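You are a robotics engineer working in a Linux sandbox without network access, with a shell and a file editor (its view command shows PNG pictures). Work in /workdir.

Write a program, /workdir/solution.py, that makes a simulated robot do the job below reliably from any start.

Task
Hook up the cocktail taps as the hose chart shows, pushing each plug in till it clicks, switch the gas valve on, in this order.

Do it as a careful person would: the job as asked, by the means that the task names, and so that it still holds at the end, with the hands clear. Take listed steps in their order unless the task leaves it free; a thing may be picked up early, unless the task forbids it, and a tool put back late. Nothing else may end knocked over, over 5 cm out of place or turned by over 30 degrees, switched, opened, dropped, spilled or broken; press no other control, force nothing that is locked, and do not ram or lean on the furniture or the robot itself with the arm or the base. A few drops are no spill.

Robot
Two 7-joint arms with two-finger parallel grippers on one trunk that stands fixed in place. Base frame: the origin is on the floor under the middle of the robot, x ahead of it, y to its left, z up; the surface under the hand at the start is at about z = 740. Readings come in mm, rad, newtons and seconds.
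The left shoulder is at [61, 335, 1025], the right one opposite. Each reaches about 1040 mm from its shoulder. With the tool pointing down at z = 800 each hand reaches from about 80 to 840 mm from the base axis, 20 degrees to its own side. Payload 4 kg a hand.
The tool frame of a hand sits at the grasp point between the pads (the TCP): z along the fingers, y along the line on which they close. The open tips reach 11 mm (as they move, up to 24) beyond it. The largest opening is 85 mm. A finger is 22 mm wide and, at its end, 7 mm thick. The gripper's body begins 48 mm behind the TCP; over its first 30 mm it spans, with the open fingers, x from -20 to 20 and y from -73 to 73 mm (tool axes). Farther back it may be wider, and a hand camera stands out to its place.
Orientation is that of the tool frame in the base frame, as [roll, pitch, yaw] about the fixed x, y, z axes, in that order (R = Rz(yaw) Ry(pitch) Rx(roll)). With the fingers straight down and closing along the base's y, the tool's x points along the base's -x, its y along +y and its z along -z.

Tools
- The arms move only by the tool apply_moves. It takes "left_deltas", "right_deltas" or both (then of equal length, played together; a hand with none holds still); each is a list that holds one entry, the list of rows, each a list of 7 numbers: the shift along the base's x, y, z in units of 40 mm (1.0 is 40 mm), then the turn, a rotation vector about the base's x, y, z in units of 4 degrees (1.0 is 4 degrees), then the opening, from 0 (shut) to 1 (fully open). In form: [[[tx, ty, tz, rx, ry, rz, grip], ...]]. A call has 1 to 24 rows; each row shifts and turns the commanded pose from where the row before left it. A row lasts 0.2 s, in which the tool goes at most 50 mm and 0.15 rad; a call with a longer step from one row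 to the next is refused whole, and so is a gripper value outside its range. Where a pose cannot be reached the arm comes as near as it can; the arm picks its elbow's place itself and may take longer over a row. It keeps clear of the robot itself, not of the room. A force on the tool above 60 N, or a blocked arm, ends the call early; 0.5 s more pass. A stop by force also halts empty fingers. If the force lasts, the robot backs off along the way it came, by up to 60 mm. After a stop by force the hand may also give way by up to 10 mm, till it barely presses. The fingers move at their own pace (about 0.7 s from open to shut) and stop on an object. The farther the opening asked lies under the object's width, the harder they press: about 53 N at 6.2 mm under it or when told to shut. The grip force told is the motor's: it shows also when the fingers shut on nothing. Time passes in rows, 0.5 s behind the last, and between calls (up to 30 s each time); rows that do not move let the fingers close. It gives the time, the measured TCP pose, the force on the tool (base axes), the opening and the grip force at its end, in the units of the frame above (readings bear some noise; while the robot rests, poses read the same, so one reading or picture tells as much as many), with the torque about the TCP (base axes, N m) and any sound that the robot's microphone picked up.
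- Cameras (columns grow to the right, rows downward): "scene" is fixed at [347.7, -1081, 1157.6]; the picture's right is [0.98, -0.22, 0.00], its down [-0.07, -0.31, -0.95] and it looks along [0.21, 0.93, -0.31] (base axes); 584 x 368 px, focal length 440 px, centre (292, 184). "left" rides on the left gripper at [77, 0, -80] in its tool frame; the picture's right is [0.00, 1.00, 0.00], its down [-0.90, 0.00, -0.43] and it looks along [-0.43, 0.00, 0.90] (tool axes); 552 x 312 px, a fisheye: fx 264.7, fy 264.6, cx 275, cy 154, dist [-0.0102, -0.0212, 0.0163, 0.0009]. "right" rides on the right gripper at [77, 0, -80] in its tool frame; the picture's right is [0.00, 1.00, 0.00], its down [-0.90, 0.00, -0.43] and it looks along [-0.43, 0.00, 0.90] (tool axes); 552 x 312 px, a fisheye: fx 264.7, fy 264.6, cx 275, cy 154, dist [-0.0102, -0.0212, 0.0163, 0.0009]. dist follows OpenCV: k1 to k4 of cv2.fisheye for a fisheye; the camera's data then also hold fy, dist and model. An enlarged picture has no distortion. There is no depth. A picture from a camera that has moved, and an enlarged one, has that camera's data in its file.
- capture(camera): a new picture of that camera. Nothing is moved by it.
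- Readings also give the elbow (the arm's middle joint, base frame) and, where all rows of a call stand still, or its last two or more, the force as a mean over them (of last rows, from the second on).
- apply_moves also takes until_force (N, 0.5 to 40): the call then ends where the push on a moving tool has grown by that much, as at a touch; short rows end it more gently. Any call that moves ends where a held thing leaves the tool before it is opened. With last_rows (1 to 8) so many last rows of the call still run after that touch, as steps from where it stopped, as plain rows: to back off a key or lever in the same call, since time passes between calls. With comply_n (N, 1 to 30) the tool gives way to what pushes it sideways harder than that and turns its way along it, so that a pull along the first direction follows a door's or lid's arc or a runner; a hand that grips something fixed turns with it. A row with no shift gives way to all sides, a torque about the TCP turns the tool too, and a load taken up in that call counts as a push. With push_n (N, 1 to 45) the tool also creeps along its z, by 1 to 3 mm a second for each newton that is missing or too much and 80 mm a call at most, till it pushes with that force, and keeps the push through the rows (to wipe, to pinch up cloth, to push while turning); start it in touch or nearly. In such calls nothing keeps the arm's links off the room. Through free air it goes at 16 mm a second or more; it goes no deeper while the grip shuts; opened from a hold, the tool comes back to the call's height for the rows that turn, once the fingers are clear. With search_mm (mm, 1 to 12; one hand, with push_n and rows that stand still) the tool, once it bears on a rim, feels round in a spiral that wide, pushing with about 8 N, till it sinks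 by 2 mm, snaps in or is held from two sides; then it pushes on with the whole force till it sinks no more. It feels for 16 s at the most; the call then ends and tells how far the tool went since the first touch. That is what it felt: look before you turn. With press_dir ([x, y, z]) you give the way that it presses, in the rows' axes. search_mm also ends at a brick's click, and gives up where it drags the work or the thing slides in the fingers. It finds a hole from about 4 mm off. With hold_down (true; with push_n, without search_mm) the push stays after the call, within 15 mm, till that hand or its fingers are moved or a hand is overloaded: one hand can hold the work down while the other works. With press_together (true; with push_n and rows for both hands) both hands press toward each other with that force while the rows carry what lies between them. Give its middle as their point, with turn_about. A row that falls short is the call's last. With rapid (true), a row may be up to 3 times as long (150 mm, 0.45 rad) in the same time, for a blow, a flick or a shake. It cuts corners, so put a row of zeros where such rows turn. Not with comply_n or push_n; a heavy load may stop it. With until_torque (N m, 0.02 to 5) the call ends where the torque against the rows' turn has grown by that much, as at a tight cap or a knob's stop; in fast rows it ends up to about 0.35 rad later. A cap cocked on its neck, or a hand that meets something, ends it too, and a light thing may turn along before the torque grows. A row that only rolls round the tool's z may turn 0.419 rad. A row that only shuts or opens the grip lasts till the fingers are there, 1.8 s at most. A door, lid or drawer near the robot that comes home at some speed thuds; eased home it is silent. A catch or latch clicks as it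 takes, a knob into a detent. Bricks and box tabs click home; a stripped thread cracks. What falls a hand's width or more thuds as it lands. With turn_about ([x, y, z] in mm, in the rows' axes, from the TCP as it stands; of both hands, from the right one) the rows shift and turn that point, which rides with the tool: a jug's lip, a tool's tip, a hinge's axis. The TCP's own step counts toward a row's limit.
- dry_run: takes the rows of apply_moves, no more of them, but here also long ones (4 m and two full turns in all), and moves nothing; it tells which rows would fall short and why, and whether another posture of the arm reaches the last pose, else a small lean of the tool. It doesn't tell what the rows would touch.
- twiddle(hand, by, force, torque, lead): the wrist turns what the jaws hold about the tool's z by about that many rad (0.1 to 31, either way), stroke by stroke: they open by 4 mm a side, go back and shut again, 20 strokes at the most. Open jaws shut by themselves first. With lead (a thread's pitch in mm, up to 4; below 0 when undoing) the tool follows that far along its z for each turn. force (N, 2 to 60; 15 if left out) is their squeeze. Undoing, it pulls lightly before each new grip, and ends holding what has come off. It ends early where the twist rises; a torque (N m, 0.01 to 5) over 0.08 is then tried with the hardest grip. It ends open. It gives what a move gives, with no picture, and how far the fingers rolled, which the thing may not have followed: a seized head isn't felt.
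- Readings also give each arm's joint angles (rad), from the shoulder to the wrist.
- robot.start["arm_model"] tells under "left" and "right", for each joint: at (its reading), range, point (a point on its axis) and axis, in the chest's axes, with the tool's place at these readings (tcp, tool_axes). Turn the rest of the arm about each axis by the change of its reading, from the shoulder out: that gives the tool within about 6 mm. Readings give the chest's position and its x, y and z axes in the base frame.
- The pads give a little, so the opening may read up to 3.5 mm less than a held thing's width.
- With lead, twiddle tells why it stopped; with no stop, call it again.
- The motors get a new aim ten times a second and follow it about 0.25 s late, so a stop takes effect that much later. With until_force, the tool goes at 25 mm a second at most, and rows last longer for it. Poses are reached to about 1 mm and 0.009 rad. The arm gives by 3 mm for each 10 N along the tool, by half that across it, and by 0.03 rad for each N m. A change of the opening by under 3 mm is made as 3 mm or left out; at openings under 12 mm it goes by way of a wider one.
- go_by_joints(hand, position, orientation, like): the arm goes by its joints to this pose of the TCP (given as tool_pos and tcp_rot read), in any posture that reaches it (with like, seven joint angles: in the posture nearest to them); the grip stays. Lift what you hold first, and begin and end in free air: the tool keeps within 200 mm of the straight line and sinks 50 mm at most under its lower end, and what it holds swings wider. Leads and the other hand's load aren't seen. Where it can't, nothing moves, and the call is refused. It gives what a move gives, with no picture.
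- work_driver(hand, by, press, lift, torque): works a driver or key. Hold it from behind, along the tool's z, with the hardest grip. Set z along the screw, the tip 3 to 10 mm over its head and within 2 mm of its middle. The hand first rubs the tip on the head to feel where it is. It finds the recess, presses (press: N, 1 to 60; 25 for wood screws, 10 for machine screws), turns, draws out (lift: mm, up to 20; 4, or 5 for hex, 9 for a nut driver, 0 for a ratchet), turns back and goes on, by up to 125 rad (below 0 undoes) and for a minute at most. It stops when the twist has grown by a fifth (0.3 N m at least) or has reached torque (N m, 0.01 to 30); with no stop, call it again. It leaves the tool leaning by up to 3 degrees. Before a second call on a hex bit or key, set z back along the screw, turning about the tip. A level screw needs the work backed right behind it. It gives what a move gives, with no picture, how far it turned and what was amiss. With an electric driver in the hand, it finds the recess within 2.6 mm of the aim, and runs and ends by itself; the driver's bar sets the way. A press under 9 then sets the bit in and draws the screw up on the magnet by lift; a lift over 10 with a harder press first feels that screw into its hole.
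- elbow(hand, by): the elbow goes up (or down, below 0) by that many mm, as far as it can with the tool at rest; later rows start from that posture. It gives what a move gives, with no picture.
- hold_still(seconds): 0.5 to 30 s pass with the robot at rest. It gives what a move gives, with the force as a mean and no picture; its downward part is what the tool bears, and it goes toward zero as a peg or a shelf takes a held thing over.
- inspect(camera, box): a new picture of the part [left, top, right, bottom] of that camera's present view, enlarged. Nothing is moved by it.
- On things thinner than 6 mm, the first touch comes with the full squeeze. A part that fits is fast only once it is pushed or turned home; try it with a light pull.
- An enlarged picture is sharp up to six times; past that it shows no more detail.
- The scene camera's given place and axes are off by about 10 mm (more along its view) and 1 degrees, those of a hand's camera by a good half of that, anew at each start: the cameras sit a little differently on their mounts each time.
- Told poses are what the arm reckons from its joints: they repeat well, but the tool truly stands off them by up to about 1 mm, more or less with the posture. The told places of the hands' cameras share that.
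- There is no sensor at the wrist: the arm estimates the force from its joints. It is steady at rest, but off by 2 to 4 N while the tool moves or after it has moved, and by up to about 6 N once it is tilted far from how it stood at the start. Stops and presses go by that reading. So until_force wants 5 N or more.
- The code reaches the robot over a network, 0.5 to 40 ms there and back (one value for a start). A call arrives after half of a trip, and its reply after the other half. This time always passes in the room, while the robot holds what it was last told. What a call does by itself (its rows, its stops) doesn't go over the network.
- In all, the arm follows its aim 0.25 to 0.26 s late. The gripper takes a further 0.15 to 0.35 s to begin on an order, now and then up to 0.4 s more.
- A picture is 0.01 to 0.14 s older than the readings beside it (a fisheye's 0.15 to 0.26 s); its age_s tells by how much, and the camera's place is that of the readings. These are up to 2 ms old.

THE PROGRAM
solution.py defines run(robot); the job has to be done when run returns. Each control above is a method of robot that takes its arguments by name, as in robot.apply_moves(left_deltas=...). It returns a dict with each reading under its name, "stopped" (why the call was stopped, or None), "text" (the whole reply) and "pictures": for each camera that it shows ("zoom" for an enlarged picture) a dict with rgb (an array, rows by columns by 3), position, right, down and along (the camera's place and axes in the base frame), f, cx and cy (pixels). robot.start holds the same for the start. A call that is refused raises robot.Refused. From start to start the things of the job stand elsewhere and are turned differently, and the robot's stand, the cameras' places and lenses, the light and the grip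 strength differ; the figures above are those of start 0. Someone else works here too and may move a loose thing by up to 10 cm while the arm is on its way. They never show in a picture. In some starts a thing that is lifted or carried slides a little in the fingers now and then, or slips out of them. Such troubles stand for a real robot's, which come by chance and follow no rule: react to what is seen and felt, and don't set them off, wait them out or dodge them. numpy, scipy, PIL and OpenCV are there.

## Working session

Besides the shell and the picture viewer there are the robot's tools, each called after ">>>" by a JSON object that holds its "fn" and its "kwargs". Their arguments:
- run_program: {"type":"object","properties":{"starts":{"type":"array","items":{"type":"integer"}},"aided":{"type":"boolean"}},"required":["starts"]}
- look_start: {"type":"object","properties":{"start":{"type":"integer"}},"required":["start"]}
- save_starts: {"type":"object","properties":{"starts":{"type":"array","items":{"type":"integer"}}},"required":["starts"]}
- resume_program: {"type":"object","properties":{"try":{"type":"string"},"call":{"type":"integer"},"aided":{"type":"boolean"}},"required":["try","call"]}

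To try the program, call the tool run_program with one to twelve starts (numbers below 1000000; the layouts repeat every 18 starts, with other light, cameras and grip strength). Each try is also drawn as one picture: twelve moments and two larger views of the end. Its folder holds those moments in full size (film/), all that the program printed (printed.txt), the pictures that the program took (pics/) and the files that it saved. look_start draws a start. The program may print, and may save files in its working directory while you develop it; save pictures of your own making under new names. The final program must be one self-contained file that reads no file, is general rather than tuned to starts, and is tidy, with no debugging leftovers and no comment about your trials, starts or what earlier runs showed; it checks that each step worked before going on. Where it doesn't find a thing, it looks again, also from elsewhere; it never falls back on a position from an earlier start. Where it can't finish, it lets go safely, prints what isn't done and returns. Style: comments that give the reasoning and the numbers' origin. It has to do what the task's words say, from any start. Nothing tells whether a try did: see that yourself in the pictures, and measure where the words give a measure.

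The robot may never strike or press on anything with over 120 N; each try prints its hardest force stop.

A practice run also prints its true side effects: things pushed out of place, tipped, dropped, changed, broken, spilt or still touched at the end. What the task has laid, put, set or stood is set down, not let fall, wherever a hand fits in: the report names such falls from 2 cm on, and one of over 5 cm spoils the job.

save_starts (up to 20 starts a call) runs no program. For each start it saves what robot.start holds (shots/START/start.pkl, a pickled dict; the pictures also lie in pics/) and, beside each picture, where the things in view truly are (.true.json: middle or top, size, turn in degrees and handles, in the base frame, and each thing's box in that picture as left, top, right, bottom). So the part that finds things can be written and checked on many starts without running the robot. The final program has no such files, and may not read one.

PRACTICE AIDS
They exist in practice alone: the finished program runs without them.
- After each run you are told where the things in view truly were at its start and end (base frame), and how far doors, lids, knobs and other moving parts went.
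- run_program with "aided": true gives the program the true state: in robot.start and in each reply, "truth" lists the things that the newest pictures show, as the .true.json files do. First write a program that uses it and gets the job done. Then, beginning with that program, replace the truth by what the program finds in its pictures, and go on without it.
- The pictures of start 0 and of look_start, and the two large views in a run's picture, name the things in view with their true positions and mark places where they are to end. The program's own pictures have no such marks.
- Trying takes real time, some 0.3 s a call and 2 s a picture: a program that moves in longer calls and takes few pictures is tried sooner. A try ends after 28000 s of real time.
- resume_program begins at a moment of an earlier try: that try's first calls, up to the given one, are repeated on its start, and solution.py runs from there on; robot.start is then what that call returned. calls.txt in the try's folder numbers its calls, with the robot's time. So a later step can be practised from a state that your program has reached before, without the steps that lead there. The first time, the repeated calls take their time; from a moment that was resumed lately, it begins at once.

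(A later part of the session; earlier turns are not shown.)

>>> {"fn": "run_program", "kwargs": {"starts": [0,3,4,5,9,10,12,16], "aided": true}}

```text
start 0: the program ran to its end; ended at 51 s after 39 calls; force stops 0; side effects: none; picture: runs/008_start0/film.png
truly, at the start (base frame, mm): red hose middle [481.0, -24.0, 744.0]; red plug middle [451.0, 252.0, 748.0], turned 5.0 degrees; red plug middle [510.0, -300.0, 748.0], turned 6.0 degrees; red hose middle [425.0, -66.0, 744.0]; red plug middle [390.0, 209.0, 748.0], turned 5.0 degrees; red plug middle [497.0, -333.0, 748.0], turned -159.0 degrees; white hose middle [531.0, -102.0, 744.0]; white plug middle [476.0, 170.0, 748.0], turned 11.0 degrees; white plug middle [585.0, -374.0, 748.0], turned 3.0 degrees; white hose middle [434.0, -263.0, 745.0]; white plug middle [447.0, 13.0, 748.0], turned -11.0 degrees; white plug middle [455.0, -539.0, 748.0], turned -171.0 degrees; white hose middle [361.0, -153.0, 744.0]; white plug middle [358.0, 125.0, 748.0], turned 0.0 degrees; white plug middle [364.0, -430.0, 748.0], turned -16.0 degrees; gas valve middle [656.0, 190.0, 876.0], turned to 0.0 degrees (shut 0.0, open 90.0)
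truly, at the end (base frame, mm): red hose middle [481.0, -24.0, 744.0]; red plug middle [451.0, 252.0, 748.0], turned 5.0 degrees; red plug middle [510.0, -300.0, 748.0], turned 6.0 degrees; red hose middle [425.0, -66.0, 744.0]; red plug middle [390.0, 209.0, 748.0], turned 5.0 degrees; red plug middle [497.0, -333.0, 748.0], turned -159.0 degrees; white hose middle [531.0, -102.0, 744.0]; white plug middle [476.0, 170.0, 748.0], turned 11.0 degrees; white plug middle [585.0, -374.0, 748.0], turned 3.0 degrees; white hose middle [434.0, -263.0, 745.0]; white plug middle [447.0, 13.0, 748.0], turned -11.0 degrees; white plug middle [455.0, -539.0, 748.0], turned -171.0 degrees; white hose middle [361.0, -153.0, 744.0]; white plug middle [358.0, 125.0, 748.0], turned 0.0 degrees; white plug middle [364.0, -430.0, 748.0], turned -16.0 degrees; gas valve middle [656.0, 190.0, 876.0], turned to 0.0 degrees (shut 0.0, open 90.0)
truly, parts that move: gas valve turns from 0 (shut) to 90 (open) degrees: 0 at the start, 0 to 0 on the way, 0 at the end
[True, True] 27.7 [ 447.2  409.2 1047.5] [ 447.6 -409.1 1047.7]
True [-0.407, -0.194, -0.974, 1.632, -2.731, -0.885, -0.759]

start 3: the program ran to its end; ended at 51 s after 36 calls; force stops 0; side effects: none; picture: runs/008_start3/film.png
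truly, at the start (base frame, mm): red hose middle [512.0, 61.0, 745.0]; red plug middle [479.0, 337.0, 748.0], turned 2.0 degrees; red plug middle [564.0, -211.0, 753.0], turned 173.0 degrees; red hose middle [562.0, -166.0, 744.0]; red plug middle [582.0, 111.0, 748.0], turned -5.0 degrees; red plug middle [543.0, -443.0, 748.0], turned -5.0 degrees; white hose middle [531.0, -71.0, 745.0]; white plug middle [577.0, 203.0, 748.0], turned 170.0 degrees; white plug middle [490.0, -346.0, 748.0], turned -10.0 degrees; white hose middle [423.0, -251.0, 744.0]; white plug middle [414.0, 25.0, 748.0], turned -7.0 degrees; white plug middle [460.0, -526.0, 748.0], turned -170.0 degrees; white hose middle [372.0, 15.0, 744.0]; white plug middle [411.0, 289.0, 748.0], turned -8.0 degrees; white plug middle [338.0, -261.0, 748.0], turned -9.0 degrees; gas valve middle [656.0, 240.0, 876.0], turned to 0.0 degrees (shut 0.0, open 90.0)
truly, at the end (base frame, mm): red hose middle [512.0, 61.0, 745.0]; red plug middle [479.0, 337.0, 748.0], turned 2.0 degrees; red plug middle [564.0, -211.0, 753.0], turned 173.0 degrees; red hose middle [562.0, -166.0, 744.0]; red plug middle [582.0, 111.0, 748.0], turned -5.0 degrees; red plug middle [543.0, -443.0, 748.0], turned -5.0 degrees; white hose middle [531.0, -71.0, 745.0]; white plug middle [577.0, 203.0, 748.0], turned 170.0 degrees; white plug middle [490.0, -346.0, 748.0], turned -10.0 degrees; white hose middle [423.0, -251.0, 744.0]; white plug middle [414.0, 25.0, 748.0], turned -7.0 degrees; white plug middle [460.0, -526.0, 748.0], turned -170.0 degrees; white hose middle [372.0, 15.0, 744.0]; white plug middle [411.0, 289.0, 748.0], turned -8.0 degrees; white plug middle [338.0, -261.0, 748.0], turned -9.0 degrees; gas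 valve middle [656.0, 240.0, 876.0], turned to 0.0 degrees (shut 0.0, open 90.0)
truly, parts that move: gas valve turns from 0 (shut) to 90 (open) degrees: 0 at the start, 0 to 0 on the way, 0 at the end
[True, True] 26.0 [ 447.6  408.9 1047. ] [ 447.2 -408.7 1047.7]
True [-0.887, -0.162, -1.564, 1.527, -2.646, -0.953, -0.892]

start 4: the program ran to its end; ended at 48 s after 33 calls; force stops 0; side effects: none; picture: runs/008_start4/film.png
truly, at the start (base frame, mm): red hose middle [574.0, -73.0, 745.0]; red plug middle [479.0, 183.0, 748.0], turned 29.0 degrees; red plug middle [609.0, -346.0, 748.0], turned -178.0 degrees; red hose middle [537.0, -218.0, 746.0]; red plug middle [477.0, 52.0, 748.0], turned 139.0 degrees; red plug middle [578.0, -493.0, 749.0], turned -133.0 degrees; white hose middle [605.0, 32.0, 745.0]; white plug middle [642.0, 304.0, 748.0], turned -10.0 degrees; white plug middle [635.0, -238.0, 749.0], turned -9.0 degrees; white hose middle [495.0, -118.0, 744.0]; white plug middle [469.0, 158.0, 748.0], turned 7.0 degrees; white plug middle [523.0, -394.0, 748.0], turned -171.0 degrees; white hose middle [418.0, -52.0, 744.0]; white plug middle [424.0, 225.0, 748.0], turned -1.0 degrees; white plug middle [412.0, -330.0, 748.0], turned -22.0 degrees; gas valve middle [706.0, 240.0, 876.0], turned to 0.0 degrees (shut 0.0, open 90.0)
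truly, at the end (base frame, mm): red hose middle [574.0, -73.0, 745.0]; red plug middle [479.0, 183.0, 748.0], turned 29.0 degrees; red plug middle [609.0, -346.0, 748.0], turned -178.0 degrees; red hose middle [537.0, -218.0, 746.0]; red plug middle [477.0, 52.0, 748.0], turned 139.0 degrees; red plug middle [578.0, -493.0, 749.0], turned -133.0 degrees; white hose middle [605.0, 32.0, 745.0]; white plug middle [642.0, 304.0, 748.0], turned -10.0 degrees; white plug middle [635.0, -238.0, 749.0], turned -9.0 degrees; white hose middle [495.0, -118.0, 744.0]; white plug middle [469.0, 158.0, 748.0], turned 7.0 degrees; white plug middle [523.0, -394.0, 748.0], turned -171.0 degrees; white hose middle [418.0, -52.0, 744.0]; white plug middle [424.0, 225.0, 748.0], turned -1.0 degrees; white plug middle [412.0, -330.0, 748.0], turned -22.0 degrees; gas valve middle [706.0, 240.0, 876.0], turned to 0.0 degrees (shut 0.0, open 90.0)
truly, parts that move: gas valve turns from 0 (shut) to 90 (open) degrees: 0 at the start, 0 to 0 on the way, 0 at the end
[True, True] 26.0 [ 447.2  407.9 1047.8] [ 448.1 -409.1 1047.4]
True [-0.124, 0.178, -1.133, 1.461, -2.182, -1.14, -1.147]

start 5: the program ran to its end; ended at 48 s after 30 calls; force stops 0; side effects: none; picture: runs/008_start5/film.png
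truly, at the start (base frame, mm): red hose middle [464.0, 15.0, 744.0]; red plug middle [477.0, 292.0, 748.0], turned -5.0 degrees; red plug middle [449.0, -262.0, 748.0], turned -6.0 degrees; red hose middle [391.0, -246.0, 744.0]; red plug middle [352.0, 28.0, 748.0], turned 5.0 degrees; red plug middle [440.0, -519.0, 748.0], turned 6.0 degrees; white hose middle [388.0, -97.0, 747.0]; white plug middle [501.0, 152.0, 747.0], turned -13.0 degrees; white plug middle [222.0, -318.0, 748.0], turned 142.0 degrees; white hose middle [383.0, -209.0, 748.0]; white plug middle [304.0, 53.0, 747.0], turned 22.0 degrees; white plug middle [396.0, -484.0, 748.0], turned 176.0 degrees; white hose middle [251.0, -174.0, 744.0]; white plug middle [264.0, 103.0, 748.0], turned -3.0 degrees; white plug middle [237.0, -451.0, 748.0], turned -180.0 degrees; gas valve middle [556.0, 190.0, 876.0], turned to 0.0 degrees (shut 0.0, open 90.0)
truly, at the end (base frame, mm): red hose middle [464.0, 15.0, 744.0]; red plug middle [477.0, 292.0, 748.0], turned -5.0 degrees; red plug middle [449.0, -262.0, 748.0], turned -6.0 degrees; red hose middle [391.0, -246.0, 744.0]; red plug middle [352.0, 28.0, 748.0], turned 5.0 degrees; red plug middle [440.0, -519.0, 748.0], turned 6.0 degrees; white hose middle [388.0, -97.0, 747.0]; white plug middle [501.0, 152.0, 747.0], turned -13.0 degrees; white plug middle [222.0, -318.0, 748.0], turned 142.0 degrees; white hose middle [383.0, -209.0, 748.0]; white plug middle [304.0, 53.0, 747.0], turned 22.0 degrees; white plug middle [396.0, -484.0, 748.0], turned 176.0 degrees; white hose middle [251.0, -174.0, 744.0]; white plug middle [264.0, 103.0, 748.0], turned -3.0 degrees; white plug middle [237.0, -451.0, 748.0], turned -180.0 degrees; gas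 valve middle [556.0, 190.0, 876.0], turned to 0.0 degrees (shut 0.0, open 90.0)
truly, parts that move: gas valve turns from 0 (shut) to 90 (open) degrees: 0 at the start, 0 to 0 on the way, 0 at the end
[True, True] 27.3 [ 447.4  409.4 1047.6] [ 447.8 -408.6 1047.7]
True [-1.443, 0.236, -2.745, 1.74, -2.168, -1.393, -1.367]

start 9: the program ran to its end; ended at 52 s after 39 calls; force stops 0; side effects: none; picture: runs/008_start9/film.png
truly, at the start (base frame, mm): red hose middle [507.0, -45.0, 744.0]; red plug middle [479.0, 231.0, 748.0], turned 5.0 degrees; red plug middle [534.0, -322.0, 748.0], turned 5.0 degrees; red hose middle [440.0, -89.0, 744.0]; red plug middle [394.0, 184.0, 748.0], turned 7.0 degrees; red plug middle [491.0, -361.0, 748.0], turned 8.0 degrees; white hose middle [452.0, 116.0, 745.0]; white plug middle [455.0, 393.0, 748.0], turned 179.0 degrees; white plug middle [432.0, -160.0, 748.0], turned -24.0 degrees; white hose middle [335.0, -139.0, 744.0]; white plug middle [332.0, 137.0, 748.0], turned -9.0 degrees; white plug middle [355.0, -415.0, 748.0], turned 0.0 degrees; white hose middle [343.0, 43.0, 746.0]; white plug middle [394.0, 316.0, 748.0], turned 171.0 degrees; white plug middle [289.0, -229.0, 748.0], turned -26.0 degrees; gas valve middle [606.0, 340.0, 876.0], turned to 0.0 degrees (shut 0.0, open 90.0)
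truly, at the end (base frame, mm): red hose middle [507.0, -45.0, 744.0]; red plug middle [479.0, 231.0, 748.0], turned 5.0 degrees; red plug middle [534.0, -322.0, 748.0], turned 5.0 degrees; red hose middle [440.0, -89.0, 744.0]; red plug middle [491.0, -361.0, 748.0], turned 8.0 degrees; white hose middle [452.0, 116.0, 745.0]; white plug middle [455.0, 393.0, 748.0], turned 179.0 degrees; white hose middle [335.0, -139.0, 744.0]; white plug middle [332.0, 137.0, 748.0], turned -9.0 degrees; white plug middle [355.0, -415.0, 748.0], turned 0.0 degrees; white hose middle [343.0, 43.0, 746.0]; white plug middle [289.0, -229.0, 748.0], turned -26.0 degrees; gas valve middle [606.0, 340.0, 876.0], turned to 0.0 degrees (shut 0.0, open 90.0)
truly, parts that move: gas valve turns from 0 (shut) to 90 (open) degrees: 0 at the start, 0 to 0 on the way, 0 at the end
[True, True] 25.4 [ 447.6  409.  1047.1] [ 448.1 -408.5 1047.8]
True [-0.984, -0.288, -1.702, 1.443, -2.74, -1.033, -0.932]

start 10: the program crashed; ended at 47 s after 27 calls; force stops 0; side effects: none; picture: runs/008_start10/film.png
truly, at the start (base frame, mm): red hose middle [568.0, -66.0, 744.0]; red plug middle [590.0, 211.0, 748.0], turned -5.0 degrees; red plug middle [545.0, -342.0, 748.0], turned -5.0 degrees; red hose middle [419.0, -127.0, 744.0]; red plug middle [404.0, 150.0, 748.0], turned 2.0 degrees; red plug middle [433.0, -404.0, 748.0], turned 2.0 degrees; white hose middle [514.0, -106.0, 744.0]; white plug middle [545.0, 169.0, 748.0], turned -7.0 degrees; white plug middle [483.0, -382.0, 748.0], turned -27.0 degrees; white hose middle [379.0, -232.0, 744.0]; white plug middle [376.0, 46.0, 748.0], turned 0.0 degrees; white plug middle [382.0, -509.0, 748.0], turned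 -19.0 degrees; white hose middle [341.0, -115.0, 744.0]; white plug middle [350.0, 163.0, 748.0], turned -2.0 degrees; white plug middle [331.0, -392.0, 748.0], turned -22.0 degrees; gas valve middle [656.0, 190.0, 876.0], turned to 0.0 degrees (shut 0.0, open 90.0)
truly, at the end (base frame, mm): red hose middle [568.0, -66.0, 744.0]; red plug middle [590.0, 211.0, 748.0], turned -5.0 degrees; red plug middle [545.0, -342.0, 748.0], turned -5.0 degrees; red hose middle [419.0, -127.0, 744.0]; red plug middle [404.0, 150.0, 748.0], turned 2.0 degrees; red plug middle [433.0, -404.0, 748.0], turned 2.0 degrees; white hose middle [514.0, -106.0, 744.0]; white plug middle [545.0, 169.0, 748.0], turned -7.0 degrees; white plug middle [483.0, -382.0, 748.0], turned -27.0 degrees; white hose middle [379.0, -232.0, 744.0]; white plug middle [376.0, 46.0, 748.0], turned 0.0 degrees; white plug middle [382.0, -509.0, 748.0], turned -19.0 degrees; white hose middle [341.0, -115.0, 744.0]; white plug middle [350.0, 163.0, 748.0], turned -2.0 degrees; white plug middle [331.0, -392.0, 748.0], turned -22.0 degrees; gas valve middle [656.0, 190.0, 876.0], turned to 0.0 degrees (shut 0.0, open 90.0)
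truly, parts that move: gas valve turns from 0 (shut) to 90 (open) degrees: 0 at the start, 0 to 0 on the way, 0 at the end
[True, True] 31.0 [ 447.3  408.6 1048.3] [ 447.9 -408.7 1047.6]
True [-0.654, -0.136, -1.272, 1.578, -2.656, -0.894, -0.817]
Traceback (most recent call last):
  File "solution.py", line 31, in run
    paths={h:p for h,p in paths.items() if st.local(pair[h]['c'])[0]>70 and rig.reaches({h:p})}
                                                                            ~~~~~~~~~~~^^^^^^^
  File "/workdir/main.py", line 452, in reaches
    rows = {hand: self.rows(hand, path, step=400.0, turn=90.0) for hand, path in paths.items()}
                  ~~~~~~~~~^^^^^^^^^^^^^^^^^^^^^^^^^^^^^^^^^^^
  File "/workdir/main.py", line 405, in rows
    shift, swing = goal.at - last.at, goal.angles - last.angles
                                      ~~~~~~~~~~~~^~~~~~~~~~~~~
TypeError: unsupported operand type(s) for -: 'NoneType' and 'float'

start 12: the program crashed; ended at 40 s after 23 calls; force stops 0; side effects: none; picture: runs/008_start12/film.png
truly, at the start (base frame, mm): red hose middle [432.0, -20.0, 744.0]; red plug middle [415.0, 255.0, 748.0], turned 5.0 degrees; red plug middle [388.0, -289.0, 748.0], turned -23.0 degrees; red hose middle [492.0, -264.0, 746.0]; red plug middle [520.0, 12.0, 748.0], turned -179.0 degrees; red plug middle [456.0, -539.0, 747.0], turned -6.0 degrees; white hose middle [481.0, -97.0, 745.0]; white plug middle [451.0, 178.0, 748.0], turned -177.0 degrees; white plug middle [528.0, -371.0, 748.0], turned 10.0 degrees; white hose middle [335.0, -254.0, 744.0]; white plug middle [285.0, 18.0, 748.0], turned 14.0 degrees; white plug middle [353.0, -531.0, 748.0], turned -1.0 degrees; white hose middle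 [341.0, -180.0, 746.0]; white plug middle [373.0, 95.0, 748.0], turned -2.0 degrees; white plug middle [282.0, -452.0, 748.0], turned 167.0 degrees; gas valve middle [606.0, 190.0, 876.0], turned to 0.0 degrees (shut 0.0, open 90.0)
truly, at the end (base frame, mm): red hose middle [432.0, -20.0, 744.0]; red plug middle [415.0, 255.0, 748.0], turned 5.0 degrees; red plug middle [388.0, -289.0, 748.0], turned -23.0 degrees; red hose middle [492.0, -264.0, 746.0]; red plug middle [520.0, 12.0, 748.0], turned -179.0 degrees; red plug middle [456.0, -539.0, 747.0], turned -6.0 degrees; white hose middle [481.0, -97.0, 745.0]; white plug middle [451.0, 178.0, 748.0], turned -177.0 degrees; white plug middle [528.0, -371.0, 748.0], turned 10.0 degrees; white hose middle [335.0, -254.0, 744.0]; white plug middle [285.0, 18.0, 748.0], turned 14.0 degrees; white plug middle [353.0, -531.0, 748.0], turned -1.0 degrees; white hose middle [341.0, -180.0, 746.0]; white plug middle [373.0, 95.0, 748.0], turned -2.0 degrees; white plug middle [282.0, -452.0, 748.0], turned 167.0 degrees; gas valve middle [606.0, 190.0, 876.0], turned to 0.0 degrees (shut 0.0, open 90.0)
truly, parts that move: gas valve turns from 0 (shut) to 90 (open) degrees: 0 at the start, 0 to 0 on the way, 0 at the end
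[True, True] 27.7 [ 448.   408.9 1047.9] [ 447.9 -408.8 1048.2]
True [-0.164, -0.262, -0.824, 1.677, -2.709, -0.955, -0.843]
Traceback (most recent call last):
  File "solution.py", line 31, in run
    paths={h:p for h,p in paths.items() if st.local(pair[h]['c'])[0]>70 and rig.reaches({h:p})}
                                                                            ~~~~~~~~~~~^^^^^^^
  File "/workdir/main.py", line 452, in reaches
    rows = {hand: self.rows(hand, path, step=400.0, turn=90.0) for hand, path in paths.items()}
                  ~~~~~~~~~^^^^^^^^^^^^^^^^^^^^^^^^^^^^^^^^^^^
  File "/workdir/main.py", line 405, in rows
    shift, swing = goal.at - last.at, goal.angles - last.angles
                                      ~~~~~~~~~~~~^~~~~~~~~~~~~
TypeError: unsupported operand type(s) for -: 'NoneType' and 'float'

start 16: the program ran to its end; ended at 42 s after 28 calls; force stops 0; side effects: none; picture: runs/008_start16/film.png
truly, at the start (base frame, mm): red hose middle [497.0, -84.0, 746.0]; red plug middle [555.0, 183.0, 748.0], turned -29.0 degrees; red plug middle [499.0, -360.0, 748.0], turned -174.0 degrees; red hose middle [447.0, -84.0, 746.0]; red plug middle [421.0, 191.0, 747.0], turned 9.0 degrees; red plug middle [443.0, -362.0, 749.0], turned -172.0 degrees; white hose middle [516.0, 103.0, 744.0]; white plug middle [488.0, 377.0, 748.0], turned -1.0 degrees; white plug middle [543.0, -172.0, 748.0], turned 0.0 degrees; white hose middle [345.0, -160.0, 744.0]; white plug middle [328.0, 117.0, 748.0], turned 3.0 degrees; white plug middle [361.0, -437.0, 748.0], turned -10.0 degrees; white hose middle [376.0, 25.0, 744.0]; white plug middle [360.0, 302.0, 748.0], turned 4.0 degrees; white plug middle [389.0, -252.0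, 748.0], turned -176.0 degrees; gas valve middle [606.0, 290.0, 876.0], turned to 0.0 degrees (shut 0.0, open 90.0)
truly, at the end (base frame, mm): red hose middle [497.0, -84.0, 746.0]; red plug middle [555.0, 183.0, 748.0], turned -29.0 degrees; red plug middle [499.0, -360.0, 748.0], turned -174.0 degrees; red hose middle [447.0, -84.0, 746.0]; red plug middle [421.0, 191.0, 747.0], turned 9.0 degrees; red plug middle [443.0, -362.0, 749.0], turned -172.0 degrees; white hose middle [516.0, 103.0, 744.0]; white plug middle [488.0, 377.0, 748.0], turned -1.0 degrees; white plug middle [543.0, -172.0, 748.0], turned 0.0 degrees; white hose middle [345.0, -160.0, 744.0]; white plug middle [328.0, 117.0, 748.0], turned 3.0 degrees; white plug middle [361.0, -437.0, 748.0], turned -10.0 degrees; white hose middle [376.0, 25.0, 744.0]; white plug middle [360.0, 302.0, 748.0], turned 4.0 degrees; white plug middle [389.0, -252.0, 748.0], turned -176.0 degrees; gas valve middle [606.0, 290.0, 876.0], turned to 0.0 degrees (shut 0.0, open 90.0)
truly, parts that move: gas valve turns from 0 (shut) to 90 (open) degrees: 0 at the start, 0 to 0 on the way, 0 at the end
[True, True] 25.4 [ 447.3  408.9 1047.3] [ 447.6 -408.8 1047.6]
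True [-0.775, -0.283, -1.559, 1.487, -2.717, -1.059, -0.972]
```

```bash
cd /workdir && ls && cat build.sh && wc -l src/*.py && cat src/a_head.py src/b_view.py src/c_station.py
```

```text
__pycache__
build.sh
dev.py
lib0.py
main.py
pics
runs
shots
solution.py
src
start0
t1.py
t2.py
t3.py
t4.py
t5.py
t6.py
t7.py
tl.py
v
#!/bin/sh
cd /workdir; cat src/*.py > main.py; python3 -c "import main"
   55 src/a_head.py
   91 src/b_view.py
   84 src/c_station.py
   98 src/d_chart.py
  191 src/g_rig.py
  519 total
"""Hook up the cocktail taps as the hose chart shows, then open the gas valve.

Plan
  1. Find the row of units by their coloured labels and read the chart.
  2. Find the ten sockets, and with them and the fingers calibrate both hand cameras.
  3. For each line of the chart: take a plug of a hose of that colour, draw the hose
     along until the other camera sees which plug follows (that is its other end), push
     the first plug in, then fetch the second and push it in.
  4. Look that all plugs sit, and only then turn the valve.

Lengths are in mm, angles in degrees, places in the base frame, unless said otherwise.
"""
import math
from dataclasses import dataclass

import cv2
import numpy as np
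from scipy.ndimage import map_coordinates
from scipy.optimize import least_squares, linear_sum_assignment, minimize
from scipy.spatial.transform import Rotation

TABLE = 740.0                    # the surface under the hands, from the task's description
UP = np.array([0.0, 0.0, 1.0])

# The equipment's own dimensions, measured in calibrated pictures of it.
UNITS = ("GAS", "SOUR", "HIGHBALL", "CHILLER", "TAPS")      # from left to right
PORTS = ("GAS A", "GAS B", "SOUR GAS", "SOUR OUT", "HIGHBALL GAS", "HIGHBALL OUT",
         "CHILLER IN", "CHILLER OUT", "TAPS 1", "TAPS 2")
UNIT_PITCH = 170.0               # from the middle of one unit to the next
SOCKET_SIDE = 30.0               # a unit's two sockets lie this far beside its middle
SOCKET_HEIGHT = 55.0             # over the table
LABEL_HEIGHT = 95.5              # middle of the 112 x 26 label strip over the table
HOLE_RADIUS = 4.2
PLUG_RADIUS = 8.0
BODY_HALF = 15.0                 # half the length of a plug's coloured body
NIPPLE = 14.0                    # the steel nipple stands out this far in front of the body
HOSE_SPAN = 555.0                # from plug to plug when a hose lies straight


class Failure(Exception):
    """The job cannot go on; the text says why."""


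def unit(v):
    return np.asarray(v, float) / np.linalg.norm(v)


def heading(yaw):
    return np.array([math.cos(math.radians(yaw)), math.sin(math.radians(yaw)), 0.0])


def wrap(angle):
    return (angle + 180.0) % 360.0 - 180.0


# ---------------------------------------------------------------------------- pictures

class View:
    """A hand camera's picture, with the tool's pose and the camera's mount on the tool.

    The camera's place is worked out from the tool's, so that a better mount can be
    put in later and so that what is seen is told in the same terms as the moves.
    """

    def __init__(self, picture, tcp, tool_axes, mount):
        self.picture = picture
        self.rgb = np.ascontiguousarray(picture["rgb"])
        self.tcp, self.tool_axes = tcp, tool_axes
        self.position = tcp + tool_axes @ mount[0]
        self.axes = tool_axes @ mount[1]            # columns: right, down, along
        self.focal = np.array([picture["f"], picture.get("fy", picture["f"])])
        self.centre = np.array([picture["cx"], picture["cy"]])
        self.dist = picture["dist"] if picture.get("model") == "fisheye" else None

    def remounted(self, mount):
        return View(self.picture, self.tcp, self.tool_axes, mount)

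    def _bend(self, angle):
        return 1 + angle ** 2 * np.polyval(self.dist[::-1], angle ** 2)

    def pixel(self, points):
        q = (np.asarray(points, float) - self.position) @ self.axes
        if self.dist is None:
            scale = 1 / np.maximum(q[..., 2], 1e-3)
        else:
            radius = np.hypot(q[..., 0], q[..., 1]) + 1e-9
            angle = np.minimum(np.arctan2(radius, q[..., 2]), 1.5)
            scale = angle * self._bend(angle) / radius
        return self.centre + self.focal * q[..., :2] * scale[..., None]

    def ray(self, pixels):
        q = (np.asarray(pixels, float) - self.centre) / self.focal
        radius = np.hypot(q[..., 0], q[..., 1]) + 1e-9
        angle = np.arctan(radius) if self.dist is None else radius
        if self.dist is not None:
            for _ in range(6):
                angle = radius / self._bend(angle)
        across = q * (np.sin(angle) / radius)[..., None]
        return np.concatenate([across, np.cos(angle)[..., None]], -1) @ self.axes.T

    def shows(self, points, margin=2):
        uv = self.pixel(points)
        height, width = self.rgb.shape[:2]
        inside = ((uv >= margin) & (uv <= [width - 1 - margin, height - 1 - margin])).all(-1)
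        if self.dist is not None:                   # the fisheye's corners are black
            inside &= np.linalg.norm(uv - self.centre, axis=-1) < 272 - margin
        return inside

    def sample(self, points):
        """The picture's colours at a two-dimensional array of places."""
        uv = self.pixel(points).astype(np.float32)
        return cv2.remap(self.rgb.astype(np.float32), uv[..., 0], uv[..., 1],
                         cv2.INTER_LINEAR, borderMode=cv2.BORDER_REPLICATE)


def grid(middle, across, down, half_across, half_down, step):
    """Places on a plane, as the pixels of a picture of it would lie."""
    u = np.arange(-round(half_across / step), round(half_across / step) + 1) * step
    v = np.arange(-round(half_down / step), round(half_down / step) + 1) * step
    return (np.asarray(middle, float) + u[None, :, None] * np.asarray(across, float)
            + v[:, None, None] * np.asarray(down, float))


def log_colour(rgb):
    """In logarithms, light and colour cast are offsets; the 12 tames the grain in the dark."""
    return np.log(np.asarray(rgb, np.float32) + 12)


def chroma(logs):
    return np.stack([logs[..., 0] - logs[..., 1], logs[..., 2] - logs[..., 1]], -1)


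def disc(diameter):
    size = max(1, int(round(diameter))) | 1
    return cv2.getStructuringElement(cv2.MORPH_ELLIPSE, (size, size))


# Which way each label's colour lies from grey, as (log red/green, log blue/green).
LABEL_HUES = np.array([unit(h) for h in ((1.0, 0.0), (0.2, -1.0), (-0.9, -0.4), (-0.8, 0.6))])


def hue_strength(tint, hue):
    """How far a tint goes toward a hue, less what it strays from it."""
    return tint @ hue - np.abs(tint @ [-hue[1], hue[0]])


# ---------------------------------------------------------------------------- the units

@dataclass
class Station:
    """The row of units: the middle between the GAS sockets, and the way plugs go in."""
    origin: np.ndarray
    yaw: float

    @property
    def inward(self):
        return heading(self.yaw)

    @property
    def left(self):
        return heading(self.yaw + 90)

    def place(self, out, side, height):
        """The point `out` before the fronts, `side` left of GAS, `height` over the table."""
        return self.origin - out * self.inward + side * self.left + (height - SOCKET_HEIGHT) * UP

    def local(self, points):
        d = np.asarray(points) - self.origin
        return -d @ self.inward, d @ self.left

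    def socket(self, port):
        side = -UNIT_PITCH * (port // 2) + (-SOCKET_SIDE if port % 2 else SOCKET_SIDE)
        return self.place(0, side, SOCKET_HEIGHT)


def find_station(views):
    """Roughly place the row by its red, yellow, green and blue labels, or give None.

    The kegs and the chart have these colours too, but only the labels stand in one
    line at the labels' height with bare steel right under them.
    """
    step = 4.0
    places = grid([650, 0, 0], [0, 1, 0], [1, 0, 0], 720, 300, step)
    label, steel = places + (TABLE + LABEL_HEIGHT) * UP, places + (TABLE + 35) * UP
    evidence = np.zeros((4,) + places.shape[:2], np.float32)
    for view in views:
        tint = chroma(log_colour(view.sample(label))) - chroma(log_colour(view.sample(steel)))
        seen = view.shows(label) & view.shows(steel)
        for k, hue in enumerate(LABEL_HUES):
            strength = (np.clip(hue_strength(tint, hue) / 0.3, 0, 1) * seen).astype(np.float32)
            strip = cv2.blur(strength, (int(112 / step) | 1, 3))
            evidence[k] = np.maximum(evidence[k], cv2.GaussianBlur(strip, (0, 0), 1.0))
    best = (0.0, None)
    for yaw in np.arange(-20.0, 20.1, 1.0):
        shifted = []
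        for k in range(4):
            dx, dy, _ = -heading(yaw + 90) * UNIT_PITCH * k / step
            shifted.append(cv2.warpAffine(evidence[k], np.float32([[1, 0, -dy], [0, 1, -dx]]),
                                          evidence.shape[:0:-1]))
        total = np.sqrt(np.array(shifted)).mean(0)      # the root favours all four over a few
        at = np.unravel_index(total.argmax(), total.shape)
        if total[at] > best[0]:
            best = (total[at], Station(places[at] + (TABLE + SOCKET_HEIGHT) * UP, yaw))
    return best[1] if best[0] > 0.5 else None


def find_socket(view, station, guess, reach):
    """Where the view's ray to the socket near `guess` meets the fronts, or None.

    A socket is a dark hole in a brass hexagon 17 mm across; the brass tells it from
    the letters and screws beside it.
    """
    step, ring = 0.25, 7.5
    places = grid(guess, -station.left, -UP, reach + 13, reach + 13, step)
    logs = log_colour(view.sample(places))
    radius = np.linalg.norm(grid([0, 0], [1, 0], [0, 1], 13, 13, step), axis=-1)

    def mean_over(values, inner, outer):
        weight = np.clip((outer - radius) / step, 0, 1) * np.clip((radius - inner) / step, 0, 1)
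        return cv2.filter2D(values, -1, (weight / weight.sum()).astype(np.float32))

    red, warm = logs[..., 0].copy(), logs[..., 0] - logs[..., 2]
    hole = mean_over(red, HOLE_RADIUS, ring) - mean_over(red, -1, HOLE_RADIUS)
    brass = mean_over(warm, 5.5, 8.0) - mean_over(warm, 10.5, 13.0)
    allowed = (np.abs(places - guess).max(-1) <= reach) & (brass > 0.1) & view.shows(places, 12)
    hole = np.where(allowed, hole, 0)
    at = np.unravel_index(hole.argmax(), hole.shape)
    return places[at] if hole[at] > 0.15 else None
```

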